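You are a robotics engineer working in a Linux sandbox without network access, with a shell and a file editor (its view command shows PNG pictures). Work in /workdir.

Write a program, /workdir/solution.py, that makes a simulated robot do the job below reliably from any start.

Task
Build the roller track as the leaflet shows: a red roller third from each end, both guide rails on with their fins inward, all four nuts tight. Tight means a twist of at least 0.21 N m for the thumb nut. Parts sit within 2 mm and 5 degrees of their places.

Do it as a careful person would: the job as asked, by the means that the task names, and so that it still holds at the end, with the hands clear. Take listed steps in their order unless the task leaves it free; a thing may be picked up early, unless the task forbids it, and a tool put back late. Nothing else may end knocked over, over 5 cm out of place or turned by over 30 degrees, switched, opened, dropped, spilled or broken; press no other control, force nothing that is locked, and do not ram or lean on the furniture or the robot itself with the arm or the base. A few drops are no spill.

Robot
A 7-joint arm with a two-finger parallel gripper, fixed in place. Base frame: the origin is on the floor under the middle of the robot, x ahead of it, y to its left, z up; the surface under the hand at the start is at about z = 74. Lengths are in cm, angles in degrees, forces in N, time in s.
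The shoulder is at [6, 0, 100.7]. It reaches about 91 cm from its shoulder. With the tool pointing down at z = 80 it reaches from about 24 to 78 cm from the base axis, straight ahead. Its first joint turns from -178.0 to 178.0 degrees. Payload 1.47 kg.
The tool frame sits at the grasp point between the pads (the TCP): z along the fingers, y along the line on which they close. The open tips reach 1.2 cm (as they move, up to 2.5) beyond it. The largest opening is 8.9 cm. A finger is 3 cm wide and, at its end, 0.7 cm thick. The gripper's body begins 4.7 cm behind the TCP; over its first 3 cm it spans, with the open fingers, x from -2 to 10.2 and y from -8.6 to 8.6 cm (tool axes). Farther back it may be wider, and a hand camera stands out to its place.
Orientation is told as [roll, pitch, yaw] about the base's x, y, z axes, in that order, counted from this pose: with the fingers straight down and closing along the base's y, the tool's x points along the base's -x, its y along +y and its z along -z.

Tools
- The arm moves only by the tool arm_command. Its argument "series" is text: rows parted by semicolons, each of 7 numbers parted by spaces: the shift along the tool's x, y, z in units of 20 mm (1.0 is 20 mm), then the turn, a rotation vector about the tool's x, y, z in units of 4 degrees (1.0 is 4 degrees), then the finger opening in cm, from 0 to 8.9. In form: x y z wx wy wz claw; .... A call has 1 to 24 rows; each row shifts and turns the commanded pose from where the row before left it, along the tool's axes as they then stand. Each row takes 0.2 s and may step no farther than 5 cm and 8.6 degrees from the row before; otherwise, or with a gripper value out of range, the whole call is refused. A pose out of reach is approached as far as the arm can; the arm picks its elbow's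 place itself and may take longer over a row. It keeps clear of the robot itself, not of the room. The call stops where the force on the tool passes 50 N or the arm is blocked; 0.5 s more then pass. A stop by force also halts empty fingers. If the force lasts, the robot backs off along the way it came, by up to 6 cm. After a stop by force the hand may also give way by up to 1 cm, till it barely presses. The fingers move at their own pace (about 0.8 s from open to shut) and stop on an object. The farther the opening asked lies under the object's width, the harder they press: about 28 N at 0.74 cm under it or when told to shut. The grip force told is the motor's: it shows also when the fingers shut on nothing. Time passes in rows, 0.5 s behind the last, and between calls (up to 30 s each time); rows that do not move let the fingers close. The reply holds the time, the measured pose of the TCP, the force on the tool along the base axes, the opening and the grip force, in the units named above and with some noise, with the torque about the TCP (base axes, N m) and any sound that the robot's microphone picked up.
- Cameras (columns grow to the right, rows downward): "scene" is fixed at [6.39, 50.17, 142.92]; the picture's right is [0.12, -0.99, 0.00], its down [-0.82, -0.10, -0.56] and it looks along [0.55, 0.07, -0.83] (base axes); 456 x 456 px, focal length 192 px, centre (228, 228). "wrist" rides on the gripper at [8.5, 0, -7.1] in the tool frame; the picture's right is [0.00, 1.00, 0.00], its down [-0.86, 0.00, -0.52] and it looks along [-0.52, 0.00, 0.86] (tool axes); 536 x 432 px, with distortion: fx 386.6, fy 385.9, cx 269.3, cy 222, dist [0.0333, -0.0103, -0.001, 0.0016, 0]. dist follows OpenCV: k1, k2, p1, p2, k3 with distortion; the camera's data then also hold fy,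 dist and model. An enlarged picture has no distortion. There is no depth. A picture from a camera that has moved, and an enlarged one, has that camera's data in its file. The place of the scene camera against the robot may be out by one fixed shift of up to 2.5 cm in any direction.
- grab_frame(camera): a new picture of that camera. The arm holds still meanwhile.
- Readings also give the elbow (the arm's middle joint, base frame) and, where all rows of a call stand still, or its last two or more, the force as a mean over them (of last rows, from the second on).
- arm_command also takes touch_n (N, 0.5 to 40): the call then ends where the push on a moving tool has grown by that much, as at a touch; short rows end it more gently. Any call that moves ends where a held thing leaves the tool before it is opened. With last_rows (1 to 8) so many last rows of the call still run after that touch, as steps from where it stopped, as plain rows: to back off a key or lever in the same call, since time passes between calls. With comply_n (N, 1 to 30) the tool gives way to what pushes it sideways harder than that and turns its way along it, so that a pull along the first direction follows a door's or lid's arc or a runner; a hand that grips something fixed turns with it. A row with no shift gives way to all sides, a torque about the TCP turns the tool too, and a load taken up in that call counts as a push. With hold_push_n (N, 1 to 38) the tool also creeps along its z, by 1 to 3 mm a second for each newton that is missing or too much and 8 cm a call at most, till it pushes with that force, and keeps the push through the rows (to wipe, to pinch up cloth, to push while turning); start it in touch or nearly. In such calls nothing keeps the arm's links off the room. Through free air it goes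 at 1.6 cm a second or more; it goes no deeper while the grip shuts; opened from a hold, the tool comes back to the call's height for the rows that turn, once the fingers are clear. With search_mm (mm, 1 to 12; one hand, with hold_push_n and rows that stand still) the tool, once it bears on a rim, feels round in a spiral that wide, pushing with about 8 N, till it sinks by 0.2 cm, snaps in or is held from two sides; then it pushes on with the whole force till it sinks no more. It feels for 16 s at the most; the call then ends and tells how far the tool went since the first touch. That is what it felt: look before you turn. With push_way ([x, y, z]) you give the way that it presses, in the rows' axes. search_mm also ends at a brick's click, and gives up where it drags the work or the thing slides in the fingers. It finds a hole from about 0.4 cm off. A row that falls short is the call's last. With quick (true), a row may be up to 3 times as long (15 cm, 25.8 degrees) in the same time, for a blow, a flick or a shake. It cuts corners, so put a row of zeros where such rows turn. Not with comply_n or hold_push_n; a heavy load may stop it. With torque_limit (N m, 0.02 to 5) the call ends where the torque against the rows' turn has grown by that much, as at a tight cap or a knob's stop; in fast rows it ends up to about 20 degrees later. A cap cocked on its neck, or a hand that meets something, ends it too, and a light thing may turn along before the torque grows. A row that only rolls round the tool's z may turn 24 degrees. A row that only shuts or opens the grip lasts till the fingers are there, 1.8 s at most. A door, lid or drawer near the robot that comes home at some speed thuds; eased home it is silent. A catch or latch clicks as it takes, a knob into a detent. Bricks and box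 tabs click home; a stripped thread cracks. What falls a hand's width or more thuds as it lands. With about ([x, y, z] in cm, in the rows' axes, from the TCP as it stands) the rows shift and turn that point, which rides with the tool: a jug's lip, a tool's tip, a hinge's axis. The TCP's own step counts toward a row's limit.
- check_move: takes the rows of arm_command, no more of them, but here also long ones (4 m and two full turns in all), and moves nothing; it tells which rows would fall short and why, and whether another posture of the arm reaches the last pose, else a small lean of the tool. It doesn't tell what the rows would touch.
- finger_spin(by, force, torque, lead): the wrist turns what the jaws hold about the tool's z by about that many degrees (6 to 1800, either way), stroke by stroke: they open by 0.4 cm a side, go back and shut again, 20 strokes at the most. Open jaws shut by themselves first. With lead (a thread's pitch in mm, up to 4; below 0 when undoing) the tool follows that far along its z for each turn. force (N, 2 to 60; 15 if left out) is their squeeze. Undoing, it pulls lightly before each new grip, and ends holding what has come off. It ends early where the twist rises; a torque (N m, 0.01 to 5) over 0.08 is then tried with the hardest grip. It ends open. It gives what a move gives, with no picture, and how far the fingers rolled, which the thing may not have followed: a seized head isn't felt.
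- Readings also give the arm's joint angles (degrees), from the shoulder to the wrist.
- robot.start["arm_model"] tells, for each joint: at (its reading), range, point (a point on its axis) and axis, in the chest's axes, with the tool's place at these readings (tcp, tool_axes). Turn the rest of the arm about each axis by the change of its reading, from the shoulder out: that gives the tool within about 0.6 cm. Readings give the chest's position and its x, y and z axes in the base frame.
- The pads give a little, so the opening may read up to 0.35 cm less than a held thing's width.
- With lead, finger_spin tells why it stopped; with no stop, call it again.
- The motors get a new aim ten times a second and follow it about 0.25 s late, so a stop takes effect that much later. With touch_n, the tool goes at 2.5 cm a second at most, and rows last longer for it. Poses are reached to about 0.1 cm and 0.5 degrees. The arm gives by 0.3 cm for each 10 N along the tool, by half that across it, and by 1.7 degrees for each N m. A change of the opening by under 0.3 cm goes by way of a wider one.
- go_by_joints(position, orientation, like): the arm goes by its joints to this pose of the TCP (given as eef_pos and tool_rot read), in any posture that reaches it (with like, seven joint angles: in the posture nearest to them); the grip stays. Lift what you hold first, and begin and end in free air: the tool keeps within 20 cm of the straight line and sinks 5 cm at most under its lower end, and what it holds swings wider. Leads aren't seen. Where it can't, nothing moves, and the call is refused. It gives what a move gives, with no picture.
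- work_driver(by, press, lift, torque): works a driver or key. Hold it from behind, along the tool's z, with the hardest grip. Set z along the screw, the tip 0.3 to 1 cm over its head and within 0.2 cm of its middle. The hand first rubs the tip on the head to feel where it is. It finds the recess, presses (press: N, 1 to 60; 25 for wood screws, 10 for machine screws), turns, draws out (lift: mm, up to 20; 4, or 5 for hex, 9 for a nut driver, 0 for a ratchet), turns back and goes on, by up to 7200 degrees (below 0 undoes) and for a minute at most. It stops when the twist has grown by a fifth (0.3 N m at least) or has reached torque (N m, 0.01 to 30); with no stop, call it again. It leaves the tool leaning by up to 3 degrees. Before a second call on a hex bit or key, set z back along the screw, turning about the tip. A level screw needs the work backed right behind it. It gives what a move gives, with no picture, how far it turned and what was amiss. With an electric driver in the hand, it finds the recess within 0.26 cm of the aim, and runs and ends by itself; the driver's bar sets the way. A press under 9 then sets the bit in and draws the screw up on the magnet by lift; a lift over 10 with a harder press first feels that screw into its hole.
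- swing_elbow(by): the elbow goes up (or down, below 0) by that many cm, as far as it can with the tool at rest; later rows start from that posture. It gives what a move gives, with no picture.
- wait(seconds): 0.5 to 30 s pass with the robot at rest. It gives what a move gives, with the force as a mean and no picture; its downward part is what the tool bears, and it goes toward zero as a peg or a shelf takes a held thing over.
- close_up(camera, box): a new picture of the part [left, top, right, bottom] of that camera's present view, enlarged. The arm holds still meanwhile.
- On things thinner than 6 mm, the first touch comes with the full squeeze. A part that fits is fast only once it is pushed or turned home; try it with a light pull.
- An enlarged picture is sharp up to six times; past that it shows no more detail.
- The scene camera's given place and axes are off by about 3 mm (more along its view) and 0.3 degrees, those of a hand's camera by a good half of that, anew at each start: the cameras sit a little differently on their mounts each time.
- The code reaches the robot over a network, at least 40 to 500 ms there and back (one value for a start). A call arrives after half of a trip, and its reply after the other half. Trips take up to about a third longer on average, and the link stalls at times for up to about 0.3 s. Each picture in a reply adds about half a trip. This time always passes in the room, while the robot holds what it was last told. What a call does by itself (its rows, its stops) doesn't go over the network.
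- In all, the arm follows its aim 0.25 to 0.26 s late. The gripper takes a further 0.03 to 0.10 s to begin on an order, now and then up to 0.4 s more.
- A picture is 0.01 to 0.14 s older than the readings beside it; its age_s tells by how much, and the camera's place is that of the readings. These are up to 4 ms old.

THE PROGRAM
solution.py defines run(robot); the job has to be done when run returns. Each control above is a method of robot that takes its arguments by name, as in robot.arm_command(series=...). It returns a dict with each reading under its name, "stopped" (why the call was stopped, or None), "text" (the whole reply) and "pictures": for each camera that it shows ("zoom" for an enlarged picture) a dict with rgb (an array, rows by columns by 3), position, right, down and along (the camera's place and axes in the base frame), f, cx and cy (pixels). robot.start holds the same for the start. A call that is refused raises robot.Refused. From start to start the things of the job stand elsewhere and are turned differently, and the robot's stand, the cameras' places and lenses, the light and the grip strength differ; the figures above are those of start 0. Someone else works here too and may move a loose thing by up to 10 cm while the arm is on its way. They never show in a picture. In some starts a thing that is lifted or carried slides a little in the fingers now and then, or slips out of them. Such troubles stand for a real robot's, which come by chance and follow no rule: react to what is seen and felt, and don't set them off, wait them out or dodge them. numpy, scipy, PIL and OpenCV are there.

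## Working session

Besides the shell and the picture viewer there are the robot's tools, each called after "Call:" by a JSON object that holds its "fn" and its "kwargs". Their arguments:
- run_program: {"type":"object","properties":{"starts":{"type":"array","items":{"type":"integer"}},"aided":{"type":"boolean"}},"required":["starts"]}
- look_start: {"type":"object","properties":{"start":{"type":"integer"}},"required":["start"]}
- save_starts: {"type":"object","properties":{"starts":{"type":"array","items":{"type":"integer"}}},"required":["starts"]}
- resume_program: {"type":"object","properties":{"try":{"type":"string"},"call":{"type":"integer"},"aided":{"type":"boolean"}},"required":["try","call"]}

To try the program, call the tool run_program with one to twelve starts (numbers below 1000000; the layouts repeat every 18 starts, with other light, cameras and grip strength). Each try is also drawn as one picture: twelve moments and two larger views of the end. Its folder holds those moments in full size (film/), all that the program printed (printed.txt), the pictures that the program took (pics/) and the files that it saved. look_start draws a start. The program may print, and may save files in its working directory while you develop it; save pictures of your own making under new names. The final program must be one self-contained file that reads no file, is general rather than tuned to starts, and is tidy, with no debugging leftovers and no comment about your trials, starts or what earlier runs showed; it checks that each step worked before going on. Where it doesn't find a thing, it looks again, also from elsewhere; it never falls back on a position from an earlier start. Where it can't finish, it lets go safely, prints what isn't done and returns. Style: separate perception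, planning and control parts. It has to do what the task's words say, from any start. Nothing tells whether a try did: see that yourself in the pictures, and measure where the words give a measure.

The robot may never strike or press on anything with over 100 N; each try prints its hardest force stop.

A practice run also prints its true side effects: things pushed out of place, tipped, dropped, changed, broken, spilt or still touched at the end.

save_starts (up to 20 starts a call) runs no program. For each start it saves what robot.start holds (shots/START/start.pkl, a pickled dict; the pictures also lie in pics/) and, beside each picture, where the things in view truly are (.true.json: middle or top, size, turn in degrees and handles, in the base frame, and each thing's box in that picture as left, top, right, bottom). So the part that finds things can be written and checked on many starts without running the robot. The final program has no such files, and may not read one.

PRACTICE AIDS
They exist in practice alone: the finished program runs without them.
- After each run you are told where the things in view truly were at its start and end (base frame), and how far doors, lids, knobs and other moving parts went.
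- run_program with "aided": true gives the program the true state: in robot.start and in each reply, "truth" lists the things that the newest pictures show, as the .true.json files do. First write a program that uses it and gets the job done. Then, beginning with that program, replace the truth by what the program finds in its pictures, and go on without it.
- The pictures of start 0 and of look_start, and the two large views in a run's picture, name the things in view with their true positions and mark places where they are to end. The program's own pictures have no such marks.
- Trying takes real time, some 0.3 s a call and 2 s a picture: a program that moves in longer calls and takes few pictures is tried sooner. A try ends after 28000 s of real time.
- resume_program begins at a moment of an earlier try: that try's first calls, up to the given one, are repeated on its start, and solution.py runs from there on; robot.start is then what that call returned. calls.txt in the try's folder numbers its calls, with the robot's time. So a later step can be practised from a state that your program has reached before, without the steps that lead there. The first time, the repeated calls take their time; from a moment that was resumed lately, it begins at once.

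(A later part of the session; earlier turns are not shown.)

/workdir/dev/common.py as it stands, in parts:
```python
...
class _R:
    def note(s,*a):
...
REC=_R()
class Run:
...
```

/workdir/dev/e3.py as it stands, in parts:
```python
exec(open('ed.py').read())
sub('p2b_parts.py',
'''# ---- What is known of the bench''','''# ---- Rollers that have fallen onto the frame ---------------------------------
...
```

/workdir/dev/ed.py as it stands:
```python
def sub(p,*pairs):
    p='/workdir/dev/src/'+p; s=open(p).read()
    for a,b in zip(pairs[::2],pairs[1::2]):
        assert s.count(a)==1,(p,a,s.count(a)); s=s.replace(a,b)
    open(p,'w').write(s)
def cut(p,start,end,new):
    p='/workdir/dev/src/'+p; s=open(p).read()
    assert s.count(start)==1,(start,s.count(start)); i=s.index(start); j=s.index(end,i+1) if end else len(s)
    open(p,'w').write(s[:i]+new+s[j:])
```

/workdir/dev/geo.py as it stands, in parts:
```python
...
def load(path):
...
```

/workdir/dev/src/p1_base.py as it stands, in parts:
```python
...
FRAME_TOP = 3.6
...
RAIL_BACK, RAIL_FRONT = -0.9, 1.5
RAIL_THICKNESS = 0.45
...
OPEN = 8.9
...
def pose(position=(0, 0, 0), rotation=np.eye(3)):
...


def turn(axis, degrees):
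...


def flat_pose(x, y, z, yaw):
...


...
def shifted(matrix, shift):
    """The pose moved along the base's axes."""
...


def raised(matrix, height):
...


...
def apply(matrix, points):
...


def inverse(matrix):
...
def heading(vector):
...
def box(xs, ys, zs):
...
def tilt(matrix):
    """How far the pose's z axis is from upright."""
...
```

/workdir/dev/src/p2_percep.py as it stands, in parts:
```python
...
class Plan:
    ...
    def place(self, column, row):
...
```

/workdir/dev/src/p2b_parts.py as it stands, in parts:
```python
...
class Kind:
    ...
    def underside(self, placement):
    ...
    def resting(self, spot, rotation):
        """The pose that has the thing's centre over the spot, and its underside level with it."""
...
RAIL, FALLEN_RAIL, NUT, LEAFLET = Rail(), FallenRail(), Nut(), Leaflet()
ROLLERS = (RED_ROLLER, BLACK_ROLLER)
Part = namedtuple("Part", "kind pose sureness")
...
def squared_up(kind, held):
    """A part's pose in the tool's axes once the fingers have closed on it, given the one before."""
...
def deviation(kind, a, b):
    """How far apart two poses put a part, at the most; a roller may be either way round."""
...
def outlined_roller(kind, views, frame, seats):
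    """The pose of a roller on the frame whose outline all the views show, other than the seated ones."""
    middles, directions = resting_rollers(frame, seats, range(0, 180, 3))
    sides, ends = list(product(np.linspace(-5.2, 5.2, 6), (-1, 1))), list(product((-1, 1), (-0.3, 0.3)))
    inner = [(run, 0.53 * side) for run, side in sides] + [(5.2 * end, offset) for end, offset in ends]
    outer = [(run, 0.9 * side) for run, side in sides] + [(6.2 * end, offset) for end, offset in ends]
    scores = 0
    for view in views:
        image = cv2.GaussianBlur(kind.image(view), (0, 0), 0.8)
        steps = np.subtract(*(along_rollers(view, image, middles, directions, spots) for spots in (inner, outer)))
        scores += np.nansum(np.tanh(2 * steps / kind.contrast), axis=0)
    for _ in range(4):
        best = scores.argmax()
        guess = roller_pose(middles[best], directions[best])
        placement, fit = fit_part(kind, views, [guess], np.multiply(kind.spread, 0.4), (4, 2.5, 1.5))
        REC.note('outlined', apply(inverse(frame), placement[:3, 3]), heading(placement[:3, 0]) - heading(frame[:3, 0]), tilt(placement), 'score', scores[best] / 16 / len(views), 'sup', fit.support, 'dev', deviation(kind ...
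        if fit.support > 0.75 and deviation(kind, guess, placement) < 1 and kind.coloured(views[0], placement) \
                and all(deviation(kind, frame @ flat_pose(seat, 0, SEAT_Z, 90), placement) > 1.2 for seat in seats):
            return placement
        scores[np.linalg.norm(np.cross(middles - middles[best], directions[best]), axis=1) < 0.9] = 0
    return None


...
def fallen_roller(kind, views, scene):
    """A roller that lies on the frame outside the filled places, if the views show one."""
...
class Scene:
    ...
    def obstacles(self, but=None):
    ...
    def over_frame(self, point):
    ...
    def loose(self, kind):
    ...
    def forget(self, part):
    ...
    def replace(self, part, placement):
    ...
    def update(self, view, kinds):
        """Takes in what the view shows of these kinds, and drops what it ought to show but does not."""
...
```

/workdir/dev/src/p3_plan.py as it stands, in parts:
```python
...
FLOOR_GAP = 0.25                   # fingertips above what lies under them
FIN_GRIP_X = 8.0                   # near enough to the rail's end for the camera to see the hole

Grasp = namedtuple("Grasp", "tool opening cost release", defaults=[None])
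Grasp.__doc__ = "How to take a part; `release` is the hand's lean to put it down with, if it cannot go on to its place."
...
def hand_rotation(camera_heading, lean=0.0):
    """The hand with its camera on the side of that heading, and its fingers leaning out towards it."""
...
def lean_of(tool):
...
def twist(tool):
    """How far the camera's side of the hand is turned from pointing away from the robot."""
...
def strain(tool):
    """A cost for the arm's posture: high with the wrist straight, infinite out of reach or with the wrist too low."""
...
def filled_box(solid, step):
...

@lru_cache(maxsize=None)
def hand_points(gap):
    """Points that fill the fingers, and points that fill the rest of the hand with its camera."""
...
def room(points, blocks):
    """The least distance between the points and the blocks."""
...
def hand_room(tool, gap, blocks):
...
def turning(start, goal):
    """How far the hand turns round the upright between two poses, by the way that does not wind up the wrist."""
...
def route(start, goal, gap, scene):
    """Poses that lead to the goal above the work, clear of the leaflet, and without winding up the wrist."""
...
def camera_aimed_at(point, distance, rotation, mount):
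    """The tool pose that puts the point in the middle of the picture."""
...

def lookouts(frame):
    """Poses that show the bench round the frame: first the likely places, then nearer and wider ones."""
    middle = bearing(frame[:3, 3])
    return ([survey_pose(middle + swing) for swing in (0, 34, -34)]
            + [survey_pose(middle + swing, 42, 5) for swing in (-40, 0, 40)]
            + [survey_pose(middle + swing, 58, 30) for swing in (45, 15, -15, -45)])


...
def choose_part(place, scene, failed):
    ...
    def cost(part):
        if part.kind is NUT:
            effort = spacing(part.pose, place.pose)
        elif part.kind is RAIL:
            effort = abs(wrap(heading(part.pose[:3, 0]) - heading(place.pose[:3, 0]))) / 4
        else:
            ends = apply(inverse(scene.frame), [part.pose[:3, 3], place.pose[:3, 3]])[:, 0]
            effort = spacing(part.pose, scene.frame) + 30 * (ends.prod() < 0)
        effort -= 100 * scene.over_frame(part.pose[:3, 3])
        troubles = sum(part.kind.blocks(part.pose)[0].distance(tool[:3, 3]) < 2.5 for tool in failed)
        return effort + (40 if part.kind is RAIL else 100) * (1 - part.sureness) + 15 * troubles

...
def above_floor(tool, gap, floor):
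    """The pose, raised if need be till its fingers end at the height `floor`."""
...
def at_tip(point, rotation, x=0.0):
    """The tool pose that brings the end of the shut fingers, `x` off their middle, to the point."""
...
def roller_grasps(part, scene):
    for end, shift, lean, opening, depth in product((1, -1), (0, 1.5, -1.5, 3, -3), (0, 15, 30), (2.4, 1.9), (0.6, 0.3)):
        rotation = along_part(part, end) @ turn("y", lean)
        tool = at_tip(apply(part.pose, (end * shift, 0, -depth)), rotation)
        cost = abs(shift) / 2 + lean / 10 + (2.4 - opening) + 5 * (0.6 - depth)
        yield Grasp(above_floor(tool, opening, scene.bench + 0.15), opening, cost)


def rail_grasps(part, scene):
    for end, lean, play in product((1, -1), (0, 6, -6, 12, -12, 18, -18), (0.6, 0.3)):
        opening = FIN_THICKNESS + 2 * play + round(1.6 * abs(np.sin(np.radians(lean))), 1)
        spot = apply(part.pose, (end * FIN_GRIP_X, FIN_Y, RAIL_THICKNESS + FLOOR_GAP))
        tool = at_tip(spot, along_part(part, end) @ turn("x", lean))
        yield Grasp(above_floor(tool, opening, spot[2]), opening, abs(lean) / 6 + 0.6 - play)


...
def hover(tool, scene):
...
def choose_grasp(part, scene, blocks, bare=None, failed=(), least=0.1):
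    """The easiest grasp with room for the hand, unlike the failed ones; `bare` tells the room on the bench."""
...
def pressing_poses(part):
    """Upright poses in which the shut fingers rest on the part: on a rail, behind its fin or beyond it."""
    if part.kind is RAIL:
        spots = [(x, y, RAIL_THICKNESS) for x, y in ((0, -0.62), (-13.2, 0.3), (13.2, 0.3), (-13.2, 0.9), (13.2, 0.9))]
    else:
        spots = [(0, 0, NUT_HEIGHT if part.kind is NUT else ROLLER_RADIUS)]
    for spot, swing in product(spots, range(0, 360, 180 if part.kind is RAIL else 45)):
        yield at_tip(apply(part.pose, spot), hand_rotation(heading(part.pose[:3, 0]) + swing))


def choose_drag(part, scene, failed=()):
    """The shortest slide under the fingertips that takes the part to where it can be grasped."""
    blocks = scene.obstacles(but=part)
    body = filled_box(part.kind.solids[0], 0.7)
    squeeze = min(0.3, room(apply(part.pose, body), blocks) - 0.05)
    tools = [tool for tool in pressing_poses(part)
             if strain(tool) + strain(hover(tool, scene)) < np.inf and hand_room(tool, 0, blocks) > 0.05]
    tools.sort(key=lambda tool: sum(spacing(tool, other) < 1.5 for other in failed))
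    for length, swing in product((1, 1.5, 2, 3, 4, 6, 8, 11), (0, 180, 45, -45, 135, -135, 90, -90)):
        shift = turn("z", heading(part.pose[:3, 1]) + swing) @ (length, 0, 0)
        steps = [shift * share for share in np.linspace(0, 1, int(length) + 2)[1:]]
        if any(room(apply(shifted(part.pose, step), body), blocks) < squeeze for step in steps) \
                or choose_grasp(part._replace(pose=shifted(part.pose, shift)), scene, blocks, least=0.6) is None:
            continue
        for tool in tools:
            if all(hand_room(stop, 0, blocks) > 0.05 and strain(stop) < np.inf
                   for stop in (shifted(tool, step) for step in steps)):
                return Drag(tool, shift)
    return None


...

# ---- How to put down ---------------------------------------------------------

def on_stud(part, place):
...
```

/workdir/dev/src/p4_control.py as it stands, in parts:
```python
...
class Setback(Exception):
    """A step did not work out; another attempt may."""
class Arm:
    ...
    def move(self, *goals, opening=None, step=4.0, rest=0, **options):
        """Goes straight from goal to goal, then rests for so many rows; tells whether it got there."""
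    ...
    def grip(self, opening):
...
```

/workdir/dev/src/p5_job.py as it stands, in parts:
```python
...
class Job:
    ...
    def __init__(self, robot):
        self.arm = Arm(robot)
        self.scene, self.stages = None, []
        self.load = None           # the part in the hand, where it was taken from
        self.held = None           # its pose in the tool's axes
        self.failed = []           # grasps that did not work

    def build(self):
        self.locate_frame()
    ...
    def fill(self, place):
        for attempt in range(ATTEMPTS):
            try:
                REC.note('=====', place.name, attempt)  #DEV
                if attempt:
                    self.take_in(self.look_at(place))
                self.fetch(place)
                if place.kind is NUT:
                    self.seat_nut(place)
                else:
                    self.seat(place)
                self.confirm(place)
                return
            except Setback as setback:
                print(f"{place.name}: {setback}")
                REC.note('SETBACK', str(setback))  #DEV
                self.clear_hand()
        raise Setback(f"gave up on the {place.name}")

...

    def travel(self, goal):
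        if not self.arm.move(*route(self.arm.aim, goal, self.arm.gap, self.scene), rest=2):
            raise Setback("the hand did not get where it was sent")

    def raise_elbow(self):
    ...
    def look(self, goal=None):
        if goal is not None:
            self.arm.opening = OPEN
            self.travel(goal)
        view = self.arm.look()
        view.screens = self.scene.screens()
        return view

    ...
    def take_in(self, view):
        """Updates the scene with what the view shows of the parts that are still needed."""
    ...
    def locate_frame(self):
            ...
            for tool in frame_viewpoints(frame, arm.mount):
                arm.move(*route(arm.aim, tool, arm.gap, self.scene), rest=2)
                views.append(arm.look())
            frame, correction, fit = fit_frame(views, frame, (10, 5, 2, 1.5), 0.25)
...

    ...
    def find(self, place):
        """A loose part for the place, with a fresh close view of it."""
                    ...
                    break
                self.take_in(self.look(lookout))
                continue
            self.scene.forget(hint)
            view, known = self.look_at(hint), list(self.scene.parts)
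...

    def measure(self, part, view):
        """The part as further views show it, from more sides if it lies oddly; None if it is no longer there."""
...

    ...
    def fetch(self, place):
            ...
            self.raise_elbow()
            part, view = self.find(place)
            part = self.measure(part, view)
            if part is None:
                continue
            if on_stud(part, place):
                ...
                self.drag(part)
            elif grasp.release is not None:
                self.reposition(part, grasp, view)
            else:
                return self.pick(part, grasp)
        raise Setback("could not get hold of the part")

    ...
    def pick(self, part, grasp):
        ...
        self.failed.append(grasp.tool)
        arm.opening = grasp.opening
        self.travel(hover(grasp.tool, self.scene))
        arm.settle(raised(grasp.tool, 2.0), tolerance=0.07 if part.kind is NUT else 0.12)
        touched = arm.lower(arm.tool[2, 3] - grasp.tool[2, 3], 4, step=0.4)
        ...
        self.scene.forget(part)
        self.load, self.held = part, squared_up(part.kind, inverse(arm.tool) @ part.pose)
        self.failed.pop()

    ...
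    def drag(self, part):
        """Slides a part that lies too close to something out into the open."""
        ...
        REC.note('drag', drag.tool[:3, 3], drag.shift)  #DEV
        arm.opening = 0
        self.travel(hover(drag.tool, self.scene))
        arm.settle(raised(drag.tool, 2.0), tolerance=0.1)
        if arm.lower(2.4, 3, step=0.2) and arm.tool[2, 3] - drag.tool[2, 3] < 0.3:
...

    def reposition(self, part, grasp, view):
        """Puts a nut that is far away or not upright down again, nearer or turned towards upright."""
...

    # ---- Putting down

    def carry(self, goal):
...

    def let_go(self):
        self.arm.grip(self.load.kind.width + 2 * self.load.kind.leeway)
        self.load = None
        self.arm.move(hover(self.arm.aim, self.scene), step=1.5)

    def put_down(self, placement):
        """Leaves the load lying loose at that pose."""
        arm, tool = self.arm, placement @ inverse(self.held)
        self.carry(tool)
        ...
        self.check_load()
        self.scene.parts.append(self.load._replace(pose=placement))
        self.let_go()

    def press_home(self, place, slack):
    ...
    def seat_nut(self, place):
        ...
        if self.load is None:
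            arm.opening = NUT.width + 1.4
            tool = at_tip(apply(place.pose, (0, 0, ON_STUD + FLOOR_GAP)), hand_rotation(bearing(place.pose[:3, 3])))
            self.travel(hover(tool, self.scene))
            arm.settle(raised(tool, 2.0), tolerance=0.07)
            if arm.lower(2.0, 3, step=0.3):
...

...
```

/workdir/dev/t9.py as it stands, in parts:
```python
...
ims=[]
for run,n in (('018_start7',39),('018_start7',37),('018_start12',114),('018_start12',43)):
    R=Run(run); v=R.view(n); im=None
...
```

```bash
cd /workdir/dev; cat > e4.py <<'E'
exec(open('ed.py').read())
sub('p2b_parts.py','if fit.support > 0.75 and deviation(kind, guess','if fit.support > 0.84 and deviation(kind, guess')
sub('p3_plan.py',
'''FIN_GRIP_X = 8.0                   # near enough to the rail's end for the camera to see the hole
''','''FIN_GRIP_X = 8.0                   # near enough to the rail's end for the camera to see the hole
RIGHTING_LEAN = 34                 # of the hand that lets go of a fallen rail, which then tips onto its plate
''',
'''def lookouts(frame):''','''def inspection_viewpoints(frame, mount):
    """Poses that show what lies on the frame: from above, from both ends and from behind."""
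    ahead = heading(frame[:3, 1])
    return [camera_aimed_at(apply(frame, (x, y, FRAME_TOP)), distance, hand_rotation(ahead + swing, lean), mount)
            for x, y, swing, lean, distance in ((0, -1.5, 0, 25, 36), (-2, 0, 80, 0, 34), (0, -3, 0, -8, 27),
                                                (2, 0, -80, 0, 34))]


def lookouts(frame):''',
'''(2.4, 1.9), (0.6, 0.3)):''','''(2.4, 1.9), (0.6, 0.3, 0.15)):''',
'''def rail_grasps(part, scene):
    for end''','''def rail_grasps(part, scene):
    return chain(fin_grasps(part) if tilt(part.pose) < 60 else (), plate_grasps(part) if tilt(part.pose) > 35 else ())


def fin_grasps(part):
    for end''',
'''@lru_cache(maxsize=None)
def nut_pinch''','''def plate_grasps(part):
    """A rail that has fallen over is taken by the upper edge of its plate; on the fin's side only its ends are bare."""
    up = np.sign(part.pose[2, 1])
    edge, runs = (RAIL_FRONT, (-13.4, 13.4)) if up > 0 else (RAIL_BACK, (0, -6, 6, -13.4, 13.4))
    for run, end, lean, play in product(runs, (1, -1), range(-32, 33, 8), (0.5, 0.3)):
        rotation = part.pose[:3, :3] @ turn("x", -90 * up) @ hand_rotation(90 - 90 * end) @ turn("x", lean)
        tool = at_tip(apply(part.pose, (run, edge - up * 0.65, RAIL_THICKNESS / 2)) + 0.65 * rotation[:, 2], rotation)
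        opening = RAIL_THICKNESS + 2 * play + round(1.3 * abs(np.sin(np.radians(lean))), 1)
        cost = 6 + abs(run) / 10 + (lean / 20) ** 2 + (lean_of(tool) / 25) ** 2 + 0.5 - play
        yield Grasp(above_floor(tool, opening, RAIL.underside(part.pose) + FLOOR_GAP), opening, cost, RIGHTING_LEAN)


@lru_cache(maxsize=None)
def nut_pinch''',
'''    if part.kind is RAIL:
        spots = [(x, y, RAIL_THICKNESS)''','''    if part.kind is RAIL and tilt(part.pose) > 35:
        spots = [max(box((x,), (RAIL_BACK, RAIL_FRONT), (0, RAIL_THICKNESS)), key=part.pose[2, :3].dot) for x in (0, -4, 4)]
    elif part.kind is RAIL:
        spots = [(x, y, RAIL_THICKNESS)''',
'''on a rail, behind its fin or beyond it."""''','''on an upright rail, behind its fin or beyond it."""''',
'((0, -0.62), (-13.2','((0, -0.68), (-13.2',
'''    body = filled_box(part.kind.solids[0], 0.7)
''','''    body = filled_box(part.kind.solids[0], 0.7)
    aside = heading(part.pose[:3, 0]) + 90
''',
'''heading(part.pose[:3, 1]) + swing) @ (length''','''aside + swing) @ (length''',
'''# ---- How to put down ---------------------------------------------------------
''','''def choose_righting_place(part, grasp, scene):
    """The pose in which to stand a fallen rail on the rollers, leaning towards upright, and the way that it will tip."""
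    up, blocks = np.sign(part.pose[2, 1]), scene.obstacles(but=part)
    held = squared_up(FALLEN_RAIL, inverse(grasp.tool) @ part.pose)

    def option(yaw, y):
        along = (scene.frame @ flat_pose(0, 0, 0, yaw))[:3, :3]
        placement = RAIL.resting(apply(scene.frame, (0, y, FRAME_TOP)), along @ turn("x", up * (90 - grasp.release)))
        tool = placement @ inverse(held)
        cost = strain(tool) + strain(hover(tool, scene)) + abs(turning(grasp.tool, tool)) / 90 + abs(y) / 4
        return cost if hand_room(raised(tool, 0.3), grasp.opening, blocks) > 0.1 else np.inf, placement, up * along[:, 1]

    cost, placement, way = min((option(yaw, y) for yaw in (0, 180) for y in (0, -2, 2)), key=lambda result: result[0])
    return (placement, way) if cost < np.inf else None


# ---- How to put down ---------------------------------------------------------
''')
sub('p5_job.py',
'''        self.failed = []           # grasps that did not work
''','''        self.failed = []           # grasps that did not work
        self.troubled = False      # whether something may have fallen onto the frame
''',
'''                REC.note('SETBACK', str(setback))  #DEV
''','''                REC.note('SETBACK', str(setback))  #DEV
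                self.troubled = True
''',
'''                self.take_in(self.look(lookout))
                continue
''','''                if self.go(lookout, OPEN):
                    self.take_in(self.look())
                continue
''',
'''    def travel(self, goal):
        if not self.arm.move(*route(self.arm.aim, goal, self.arm.gap, self.scene), rest=2):
            raise Setback("the hand did not get where it was sent")
''','''    def go(self, goal, opening):
        """Tells whether the empty hand got to the goal."""
        return self.arm.move(*route(self.arm.aim, goal, self.arm.gap, self.scene), opening=opening, rest=2)

    def travel(self, goal, opening):
        if not self.go(goal, opening):
            raise Setback("the hand did not get where it was sent")
''',
'''            self.arm.opening = OPEN
            self.travel(goal)
''','''            self.travel(goal, OPEN)
''',
'''        arm.opening = grasp.opening
        self.travel(hover(grasp.tool, self.scene))
''','''        self.travel(hover(grasp.tool, self.scene), grasp.opening)
''',
'''        arm.opening = 0
        self.travel(hover(drag.tool, self.scene))
''','''        self.travel(hover(drag.tool, self.scene), 0)
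''',
'''            arm.opening = NUT.width + 1.4
''','',
'''            self.travel(hover(tool, self.scene))
''','''            self.travel(hover(tool, self.scene), NUT.width + 1.4)
''',
'''                arm.move(*route(arm.aim, tool, arm.gap, self.scene), rest=2)
''','''                self.go(tool, OPEN)
''',
'''    def measure(self, part, view):''','''    def find_fallen(self, kind):
        """A roller that lies on the frame since a setback, if there is one, and a view of it."""
        if not (self.troubled and kind in ROLLERS):
            return None, None
        views = [self.look() for tool in inspection_viewpoints(self.scene.frame, self.arm.mount) if self.go(tool, OPEN)]
        part = fallen_roller(kind, views, self.scene) if len(views) > 2 else None
        self.troubled = part is not None
        if part is None:
            return None, None
        for other in self.scene.loose(kind):
            if self.scene.over_frame(other.pose[:3, 3]):
                self.scene.forget(other)
        return part, views[0]

    def measure(self, part, view):''',
'''            part, view = self.find(place)
            part = self.measure(part, view)
            if part is None:
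''','''            part, view = self.find_fallen(place.kind)
            if part is None:
                part, view = self.find(place)
                part = self.measure(part, view)
            if part is None:
''',
'''            elif grasp.release is not None:
                self.reposition(part, grasp, view)
            else:
                return self.pick(part, grasp)
''','''            elif grasp.release is None:
                return self.pick(part, grasp)
            elif part.kind is NUT:
                self.reposition(part, grasp, view)
            else:
                self.right_rail(part, grasp)
''',
'''    # ---- Putting down
''','''    def right_rail(self, part, grasp):
        """Stands a rail that has fallen over on the rollers, and tips it onto its plate."""
        choice = choose_righting_place(part, grasp, self.scene)
        if choice is None:
            self.failed.append(grasp.tool)
            raise Setback("there is no room to turn the rail over")
        placement, way = choice
        self.scene.forget(part)
        self.pick(part._replace(kind=FALLEN_RAIL), grasp)
        self.put_down(placement, 3 * way + (0, 0, 1))
        self.scene.parts.append(Part(RAIL, pose(placement[:3, 3], turn("z", heading(placement[:3, 0]))), 1.0))

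    # ---- Putting down
''',
'''    def let_go(self):
        self.arm.grip(self.load.kind.width + 2 * self.load.kind.leeway)
        self.load = None
        self.arm.move(hover(self.arm.aim, self.scene), step=1.5)

    def put_down(self, placement):
        """Leaves the load lying loose at that pose."""
''','''    def let_go(self, retreat=None):
        arm = self.arm
        arm.grip(self.load.kind.width + 2 * self.load.kind.leeway)
        self.load = None
        if retreat is not None:
            arm.lower_to = None
        arm.move(hover(arm.aim, self.scene), step=1.5)

    def put_down(self, placement, retreat=None):
        """Leaves the load lying loose at that pose; the open fingers may first retreat by a shift."""
'''.replace("arm.lower_to = None","arm.move(shifted(arm.aim, retreat), step=0.4, touch_n=8)"),
'''        self.scene.parts.append(self.load._replace(pose=placement))
        self.let_go()
''','''        self.scene.parts.append(self.load._replace(pose=placement))
        self.let_go(retreat)
''',
'''        self.load, self.held = part, squared_up(part.kind, inverse(arm.tool) @ part.pose)
''','''        self.held = squared_up(part.kind, inverse(arm.tool) @ part.pose)
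        self.load = part._replace(pose=arm.tool @ self.held)
''')
E
python3 e4.py; cat > t11.py <<'E'
from common import *
for run,n,others in (('018_start7',178,()),('018_start12',43,())):
    R=Run(run); v=R.view(n); S=R.scene; S.update(v,[RAIL]); L=inverse(R.frame)
    for p in S.parts:
        if tilt(p.pose)>35:
            for extra in (0,138):
                q=p._replace(pose=RAIL.resting(np.r_[apply(p.pose,RAIL.centre)[:2],S.bench],p.pose[:3,:3]@turn('x',extra))); S.replace(p,q.pose) if False else None
                t=time.time()
                g=choose_grasp(q,S,S.obstacles(but=p)); 
                if g is None: print(run,'no grasp',choose_drag(q,S)); continue
                print(run,extra,(L@g.tool)[:3,3].round(1),'lean',lean_of(g.tool),'tw',twist(g.tool),g[1:],'room',hand_room(g.tool,g.opening,S.obstacles(but=p)),'own',room(apply(g.tool,hand_points(g.opening)[0]),RAIL.blocks(q.pose)),time.time()-t)
                pl,way=choose_righting_place(q,g,S); held=squared_up(FALLEN_RAIL,inverse(g.tool)@q.pose); tool=pl@inverse(held)
                print('  ',held.round(2)[:3], (L@tool)[:3,3].round(1),lean_of(tool),twist(tool),way@R.frame[:3,:3], tool[:3,2]@R.frame[:3,:3],tilt(pl))
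    print([ (round(strain(t),2),(L@t)[:3,3].round(0)) for t in inspection_viewpoints(R.frame,pose((8.5,0,-7.1),np.array([[0,1,0],[-.86,0,-.52],[-.52,0,.86]]).T))])
E
python3 t11.py
```

```text
018_start7 no grasp None
018_start7 138 [ 0.3 11.8  3.6] lean 1.906008546048838 tw -80.6267949162687 (np.float64(1.45), np.float64(6.407089136543316), 34) room 1.427606432236514 own 0.36208333333331677 0.018164396286010742
   [[-1.    0.   -0.    0.  ]
 [ 0.   -0.    1.   -0.23]
 [-0.    1.    0.    2.1 ]] [-0.  -1.5  6.7] 33.99999999999997 95.97193463152752 [-0. -1.  0.] [ 0.          0.5591929  -0.82903757] 56.0
[(np.float64(0.0), array([-0., -2., 30.])), (np.float64(0.17), array([-11.,   2.,  26.])), (np.float64(0.0), array([ 0.,  5., 19.])), (np.float64(0.13), array([11.,  2., 26.]))]
018_start12 0 [ 8.8 16.2  3.3] lean 20.386733141391943 tw -73.59693793201598 (np.float64(1.95), np.float64(9.779342645342672), 34) room 1.7523836997719828 own 0.40793747365225386 0.01662302017211914
   [[  1.    -0.     0.   -13.4 ]
 [ -0.     0.01   1.    -0.23]
 [  0.    -1.     0.01   2.7 ]] [13.4 -0.4  6.7] 34.69570697843764 -68.98639414914037 [-0.  1.  0.] [ 0.         -0.56921792 -0.82218669] 56.0
018_start12 138 [-4.6 15.8  3.7] lean 2.3929465345391634 tw -84.90848933447081 (np.float64(1.45), np.float64(6.454189783127087), 34) room 3.0898963778451294 own 0.362083333333331 0.01764702796936035
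   [[ 1.    0.   -0.   -0.  ]
 [-0.    0.   -1.    0.23]
 [ 0.    1.    0.    2.1 ]] [ 0.  -1.5  6.7] 34.0 -83.20842242088041 [ 0. -1.  0.] [ 0.          0.5591929  -0.82903757] 56.0
[(np.float64(0.0), array([-0., -2., 30.])), (np.float64(0.17), array([-11.,   2.,  26.])), (np.float64(0.0), array([-0.,  5., 19.])), (np.float64(0.12), array([11.,  2., 26.]))]
```

```bash
cd /workdir/dev; cat > t12.py <<'E'
from common import *
R=Run('018_start7'); v=R.view(178); S=R.scene; S.update(v,[RAIL]); L=inverse(R.frame)
p=[p for p in S.parts if tilt(p.pose)>35][0]
B=S.obstacles(but=p)
for g in sorted(plate_grasps(p),key=lambda g:g.cost)[:30:2]:
    print((L@g.tool)[:3,3].round(1),round(lean_of(g.tool)),round(twist(g.tool)),round(g.cost,1),round(strain(g.tool),1),round(strain(hover(g.tool,S)),1),round(hand_room(g.tool,g.opening,B),2))
for t in pressing_poses(p): print((L@t)[:3,3].round(1),round(twist(t)),strain(t),strain(hover(t,S)),hand_room(t,0,B))
E
python3 t12.py
```

```text
[13.6 13.6  3.1] 28 110 9.2 inf inf 2.85
[-13.2  11.5   3.1] 28 88 9.2 inf inf 0.81
[13.6 13.3  3.2] 20 110 9.4 inf inf 2.63
[-13.2  11.3   3.1] 20 88 9.4 inf inf 0.59
[13.6 13.6  3.1] 28 110 9.4 inf inf 3.03
[-13.2  11.5   3. ] 28 88 9.4 inf inf 0.99
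[13.5 13.8  3.1] 36 110 9.6 inf inf 2.98
[-13.2  11.7   3.1] 36 88 9.6 inf inf 0.94
[13.6 13.3  3.2] 20 110 9.6 inf inf 2.81
[-13.2  11.3   3.1] 20 88 9.6 inf inf 0.77
[13.5 13.8  3. ] 36 110 9.8 inf inf 3.14
[-13.2  11.7   2.9] 36 88 9.8 inf inf 1.1
[13.6 13.1  3.3] 12 110 10.1 inf inf 2.35
[-13.1  11.    3.2] 12 88 10.1 inf inf 0.31
[13.6 13.1  3.3] 12 110 10.3 inf inf 2.54
[ 0.2 12.   4.6] 99 0.30462490721792 0.30462490721792 2.498396831038484
[ 0.2 12.   4.6] -81 0.20076820054278316 0.20076820054278316 2.498396831038484
[ 4.2 12.3  4.6] 103 0.32522765609049425 0.32522765609049425 2.802625005488416
[ 4.2 12.3  4.6] -77 0.18465296569885833 0.18465296569885833 2.802625005488416
[-3.7 11.7  4.5] 96 0.2843176377974481 0.2843176377974481 2.194168656588566
[-3.7 11.7  4.5] -84 0.21788876009870933 0.21788876009870933 2.194168656588566
```

```bash
cd /workdir/dev; python3 - <<'E'
exec(open('ed.py').read())
sub('p3_plan.py','range(-32, 33, 8), (0.5, 0.3))','range(-42, 43, 6), (0.5, 0.3))')
E
python3 t11.py | cut -c1-200; grep -n "" ../runs/018_start7/calls.txt | sed -n '170,180p'; grep -n "" ../runs/018_start12/calls.txt | sed -n '36,44p';  sed -n '/^16[0-9] /p;/^17[0-4] /p' ../runs/018_start7/log.txt | cut -c1-120;  sed -n '/^3[6-9] /p;/^4[0-3] /p' ../runs/018_start12/log.txt | cut -c1-120; tail -3 ../runs/018_start6/calls.txt;  sed -n '/^41[5-9] /p;/^42[0-3] /p' ../runs/018_start6/log.txt | cut -c1-120; sed -n '/^39[5-9] /p;/^40[0-3] /p' ../runs/018_start2/log.txt | cut -c1-120
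```

```text
018_start7 0 [-13.1  10.7   3.4] lean 1.9060085460490654 tw 87.93052994398482 (np.float64(1.9500000000000002), np.float64(13.80521749644783), 34) room 0.24262178204335072 own 0.07550468306053704 0.018
   [[  1.    -0.    -0.   -13.4 ]
 [ -0.     0.06   1.    -0.28]
 [  0.    -1.     0.06   2.7 ]] [-13.4  -1.6   6.6] 37.66164031260777 81.8050355177852 [-0. -1.  0.] [ 0.          0.61099718 -0.79163277] 56.0
018_start7 138 [ 0.3 11.8  3.6] lean 1.906008546048838 tw -80.6267949162687 (np.float64(1.45), np.float64(6.407089136543316), 34) room 1.427606432236514 own 0.36208333333331677 0.027357816696166992
   [[-1.    0.   -0.    0.  ]
 [ 0.   -0.    1.   -0.23]
 [-0.    1.    0.    2.1 ]] [-0.  -1.5  6.7] 33.99999999999997 95.97193463152752 [-0. -1.  0.] [ 0.          0.5591929  -0.82903757] 56.0
[(np.float64(0.0), array([-0., -2., 30.])), (np.float64(0.17), array([-11.,   2.,  26.])), (np.float64(0.0), array([ 0.,  5., 19.])), (np.float64(0.13), array([11.,  2., 26.]))]
018_start12 0 [ 8.8 16.2  3.3] lean 20.386733141391943 tw -73.59693793201598 (np.float64(1.95), np.float64(9.779342645342672), 34) room 1.7523836997719828 own 0.40793747365225386 0.017965316772460938
   [[  1.    -0.     0.   -13.4 ]
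 [ -0.     0.01   1.    -0.23]
 [  0.    -1.     0.01   2.7 ]] [13.4 -0.4  6.7] 34.69570697843764 -68.98639414914037 [-0.  1.  0.] [ 0.         -0.56921792 -0.82218669] 56.0
018_start12 138 [-4.6 15.8  3.7] lean 2.3929465345391634 tw -84.90848933447081 (np.float64(1.45), np.float64(6.454189783127087), 34) room 3.0898963778451294 own 0.362083333333331 0.026884794235229492
   [[ 1.    0.   -0.   -0.  ]
 [-0.    0.   -1.    0.23]
 [ 0.    1.    0.    2.1 ]] [ 0.  -1.5  6.7] 34.0 -83.20842242088041 [ 0. -1.  0.] [ 0.          0.5591929  -0.82903757] 56.0
[(np.float64(0.0), array([-0., -2., 30.])), (np.float64(0.17), array([-11.,   2.,  26.])), (np.float64(0.0), array([-0.,  5., 19.])), (np.float64(0.12), array([11.,  2., 26.]))]
170:170 448.9 s arm_command
171:171 453.4 s arm_command
172:172 453.5 s grab_frame
173:173 461.3 s arm_command
174:174 461.4 s grab_frame
175:175 469.0 s arm_command
176:176 469.1 s grab_frame
177:177 481.2 s arm_command
178:178 481.3 s grab_frame
179:179 489.9 s arm_command
180:180 490.0 s grab_frame
36:36 90.9 s arm_command
37:37 93.9 s arm_command
38:38 94.9 s arm_command
39:39 96.1 s arm_command
40:40 99.8 s arm_command
41:41 99.9 s grab_frame
42:42 112.3 s arm_command
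43:43 112.4 s grab_frame
44:44 122.9 s arm_command
160 arm_co 16  t 435.4 [60.67, 38.8, 83.99] [0.1, -0.5, 134.1] F [-0.9, 1.1, -0.6] T [-0.02, -0.04, -0.04] g 8.89 0.1 J 
161 grab_frame {'camera': 'wrist'} 
162 arm_co 5  t 438.2 [60.81, 38.82, 84.04] [0.1, -0.5, 134.1] F [0.3, -0.1, 0.3] T [-0.02, -0.03, -0.03] g 1.34 0.1 J [
163 arm_co 4  t 439.7 [60.77, 38.87, 78.76] [0.1, -0.5, 134.1] F [-0.6, 0.3, 0.0] T [0.03, -0.02, 0.0] g 1.34 0.0 J [51,
164 arm_co 4 {'touch_n': 4} t 441.1 [60.73, 38.92, 77.16] [0.1, -0.5, 134.2] F [0.0, -0.1, 0.5] T [-0.01, -0.05, -0.01] 
165 arm_co 1  t 442.1 [60.83, 38.91, 77.21] [0.1, -0.5, 134.1] F [-0.3, 0.6, 0.5] T [0.03, -0.02, -0.03] g 0.75 28.0 J [
166 arm_co 7  t 444.2 [59.79, 35.61, 83.82] [0.3, -0.5, 134.7] F [-0.5, -0.1, -2.6] T [-0.1, -0.16, -0.02] g 0.67 28.1 J
167 arm_co 1  t 445.5 [59.3, 33.89, 83.75] [0.0, -0.7, 135.2] F [-0.2, -0.4, 0.2] T [0.03, 0.02, 0.0] g 1.84 0.1 J [52, 
168 arm_co 1  t 446.5 [59.3, 33.89, 83.75] [0.0, -0.7, 135.2] F [-0.5, 1.6, -0.3] T [0.0, 0.01, 0.01] g 0.0 22.7 J [52, 
169 arm_co 1  t 447.5 [59.3, 33.89, 83.75] [0.0, -0.7, 135.2] F [0.4, 1.0, -0.2] T [-0.01, 0.0, 0.0] g 0.61 0.1 J [52, 4
170 arm_co 4  t 448.9 [59.34, 33.83, 89.77] [0.0, -0.7, 135.2] F [0.1, 1.1, -0.5] T [0.0, -0.01, -0.03] g 0.61 0.0 J [52
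171 arm_co 15  t 453.4 [54.6, 40.29, 103.43] [-0.1, 22.0, -140.0] F [-0.1, 0.7, 0.4] T [0.0, 0.0, -0.03] g 8.86 0.1 J [5
172 grab_frame {'camera': 'wrist'} 
173 arm_co 5  t 461.3 [54.5, 40.11, 99.8] [-0.1, 22.0, -140.1] F [-0.3, 0.3, -0.5] T [0.01, 0.01, -0.02] g 8.86 0.0 J [5
174 grab_frame {'camera': 'wrist'} 
36 arm_co 1  t 90.9 [59.38, 45.1, 77.11] [0.0, -0.2, 134.1] F [-0.5, 0.0, 0.3] T [0.04, 0.02, -0.09] g 0.73 27.9 J [46, 
37 arm_co 11  t 93.9 [53.97, 35.01, 83.94] [-0.2, -0.2, 134.3] F [-0.2, -0.1, -1.7] T [-0.12, -0.11, 0.0] g 0.68 27.8 J 
38 arm_co 2  t 94.9 [52.34, 31.51, 83.98] [-0.1, -0.2, 134.8] F [0.4, -0.5, 0.6] T [0.01, -0.01, 0.0] g 1.82 0.1 J [49, 
39 arm_co 1  t 96.1 [52.35, 31.55, 84.02] [-0.1, -0.2, 134.8] F [0.0, -0.5, -0.7] T [-0.02, -0.03, 0.01] g 0.0 22.5 J [4
40 arm_co 15  t 99.8 [41.22, 26.97, 103.66] [0.1, 22.0, -142.5] F [0.4, 1.1, 0.3] T [0.01, -0.02, -0.01] g 8.87 0.0 J [5
41 grab_frame {'camera': 'wrist'} 
42 arm_co 9  t 112.3 [53.92, 38.71, 100.13] [-0.1, 22.0, -140.9] F [-0.6, 0.4, 0.3] T [-0.01, 0.01, 0.01] g 8.87 0.0 J [
43 grab_frame {'camera': 'wrist'} 
719 2204.2 s grab_frame
720 2206.7 s arm_command
721 2206.8 s grab_frame
415 arm_co 1  t 937.9 [48.17, 7.79, 81.78] [-0.1, 30.2, 179.7] F [-0.2, -0.6, -0.3] T [0.01, -0.03, 0.03] g 0.03 22.4 J 
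416 arm_co 1  t 939.2 [48.17, 7.79, 81.78] [-0.1, 30.2, 179.7] F [0.1, 0.2, -0.2] T [0.01, 0.02, 0.0] g 0.59 0.1 J [56, 
417 arm_co 4  t 940.7 [48.07, 7.8, 87.86] [-0.1, 30.3, 179.8] F [-0.3, 0.3, -0.3] T [-0.03, 0.0, 0.01] g 0.59 0.1 J [48,
418 arm_co 7  t 943.9 [48.47, 11.34, 92.64] [-0.1, 21.9, -165.0] F [-0.6, -0.5, 0.1] T [-0.02, 0.01, 0.03] g 8.89 0.0 J 
419 grab_frame {'camera': 'wrist'} 
420 arm_co 6  t 952.3 [47.1, -0.12, 103.37] [0.0, 25.0, -179.7] F [-0.9, -0.4, -0.6] T [0.0, -0.02, -0.01] g 8.89 0.1 J 
421 go_by_ 1 {'position': [47.277339721818095, -0.02426828973031003, 103.41626448499451], 'orientation': [0.0, 24.999999
422 arm_co 7  t 959.5 [52.97, -0.03, 112.67] [0.1, 38.0, -179.9] F [-0.3, -0.6, 0.3] T [-0.02, -0.02, 0.02] g 8.89 0.2 J
423 grab_frame {'camera': 'wrist'} 
395 arm_co 2  t 946.6 [44.75, 4.81, 81.73] [-0.2, -0.1, 177.1] F [0.4, 0.4, 0.3] T [0.01, -0.01, -0.01] g 2.57 0.1 J [-3
396 arm_co 1  t 948.1 [44.76, 4.79, 81.72] [-0.3, -0.1, 177.0] F [-0.2, -0.1, 0.1] T [0.03, 0.0, 0.0] g 0.01 22.7 J [-30
397 arm_co 1  t 949.3 [44.75, 4.79, 81.71] [-0.3, -0.1, 177.0] F [-0.2, -0.5, 0.3] T [0.01, 0.0, -0.01] g 0.6 0.1 J [-30
398 arm_co 4  t 950.9 [44.68, 4.79, 87.66] [-0.3, 0.0, 177.0] F [0.1, -0.1, 0.1] T [0.01, 0.01, 0.01] g 0.6 0.1 J [-34, 
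399 arm_co 8  t 954.1 [43.67, 6.62, 92.69] [-0.1, 22.2, -170.3] F [-0.3, 0.6, 0.3] T [0.01, -0.01, 0.01] g 8.84 0.1 J [-
400 grab_frame {'camera': 'wrist'} 
401 arm_co 8  t 962.9 [52.92, -1.0, 91.6] [-0.1, 22.2, 178.6] F [0.5, 0.3, 0.6] T [-0.01, 0.01, -0.01] g 8.84 0.1 J [-35
402 grab_frame {'camera': 'wrist'} 
403 arm_co 6  t 972.0 [52.08, 4.0, 91.49] [-0.2, 22.2, -175.3] F [-0.4, -0.4, 0.0] T [0.0, -0.01, 0.01] g 8.84 0.0 J [-3
```

```bash
cd /workdir/dev; ls; wc -l src/*.py; cat build.sh; ls ../runs | tail -30
```

```text
ba0.py
build.sh
c2.npy
common.py
devfoot.py
e1.py
e2.py
e3.py
e4.py
ed.py
feat_b.npy
feat_n.npy
frames.pkl
geo.py
lg.sh
lib0.py
m_scene0.png
m_scene1.png
m_wrist0.png
m_wrist1.png
mm.py
mont.py
n_stray.py
o0.txt
o1.txt
o2.txt
ortho0.py
src
src_bak1
src_bak2
src_bak3
st0.pkl
st1.pkl
survey
t1.py
t10.py
t11.py
t12.py
t2.py
t3.py
t4.py
t5.py
t6.py
t7.py
t8.py
t9.py
t_cal.py
t_dim.py
t_false.py
t_feat.py
t_find.py
t_frame.py
t_hand.py
t_nut.py
t_parts.py
t_plan.py
t_scene.py
t_show.py
t_stat.py
v.png
x_body.py
x_cal.py
x_cfg.py
x_drop.py
x_head.py
x_m.py
x_nut.py
x_q.py
   201 src/p1_base.py
   273 src/p2_percep.py
   593 src/p2b_parts.py
   471 src/p3_plan.py
   128 src/p4_control.py
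   449 src/p5_job.py
  2115 total
#!/bin/bash
# build.sh [experiment file] : core + experiment + recorder
cd /workdir/dev
cat src/p*.py $1 devfoot.py > ../solution.py && python3 -m py_compile ../solution.py
009_start14
009_start15
009_start16
009_start17
009_start9
010_start2
010_start6
011_start17
012_start2
013_start2
014_start0
014_start1
014_start5
014_start7
015_start0
015_start1
015_start5
015_start7
016_start0
016_start1
016_start17
016_start9
017_start15
017_start2
017_start3
017_start8
018_start12
018_start2
018_start6
018_start7
```

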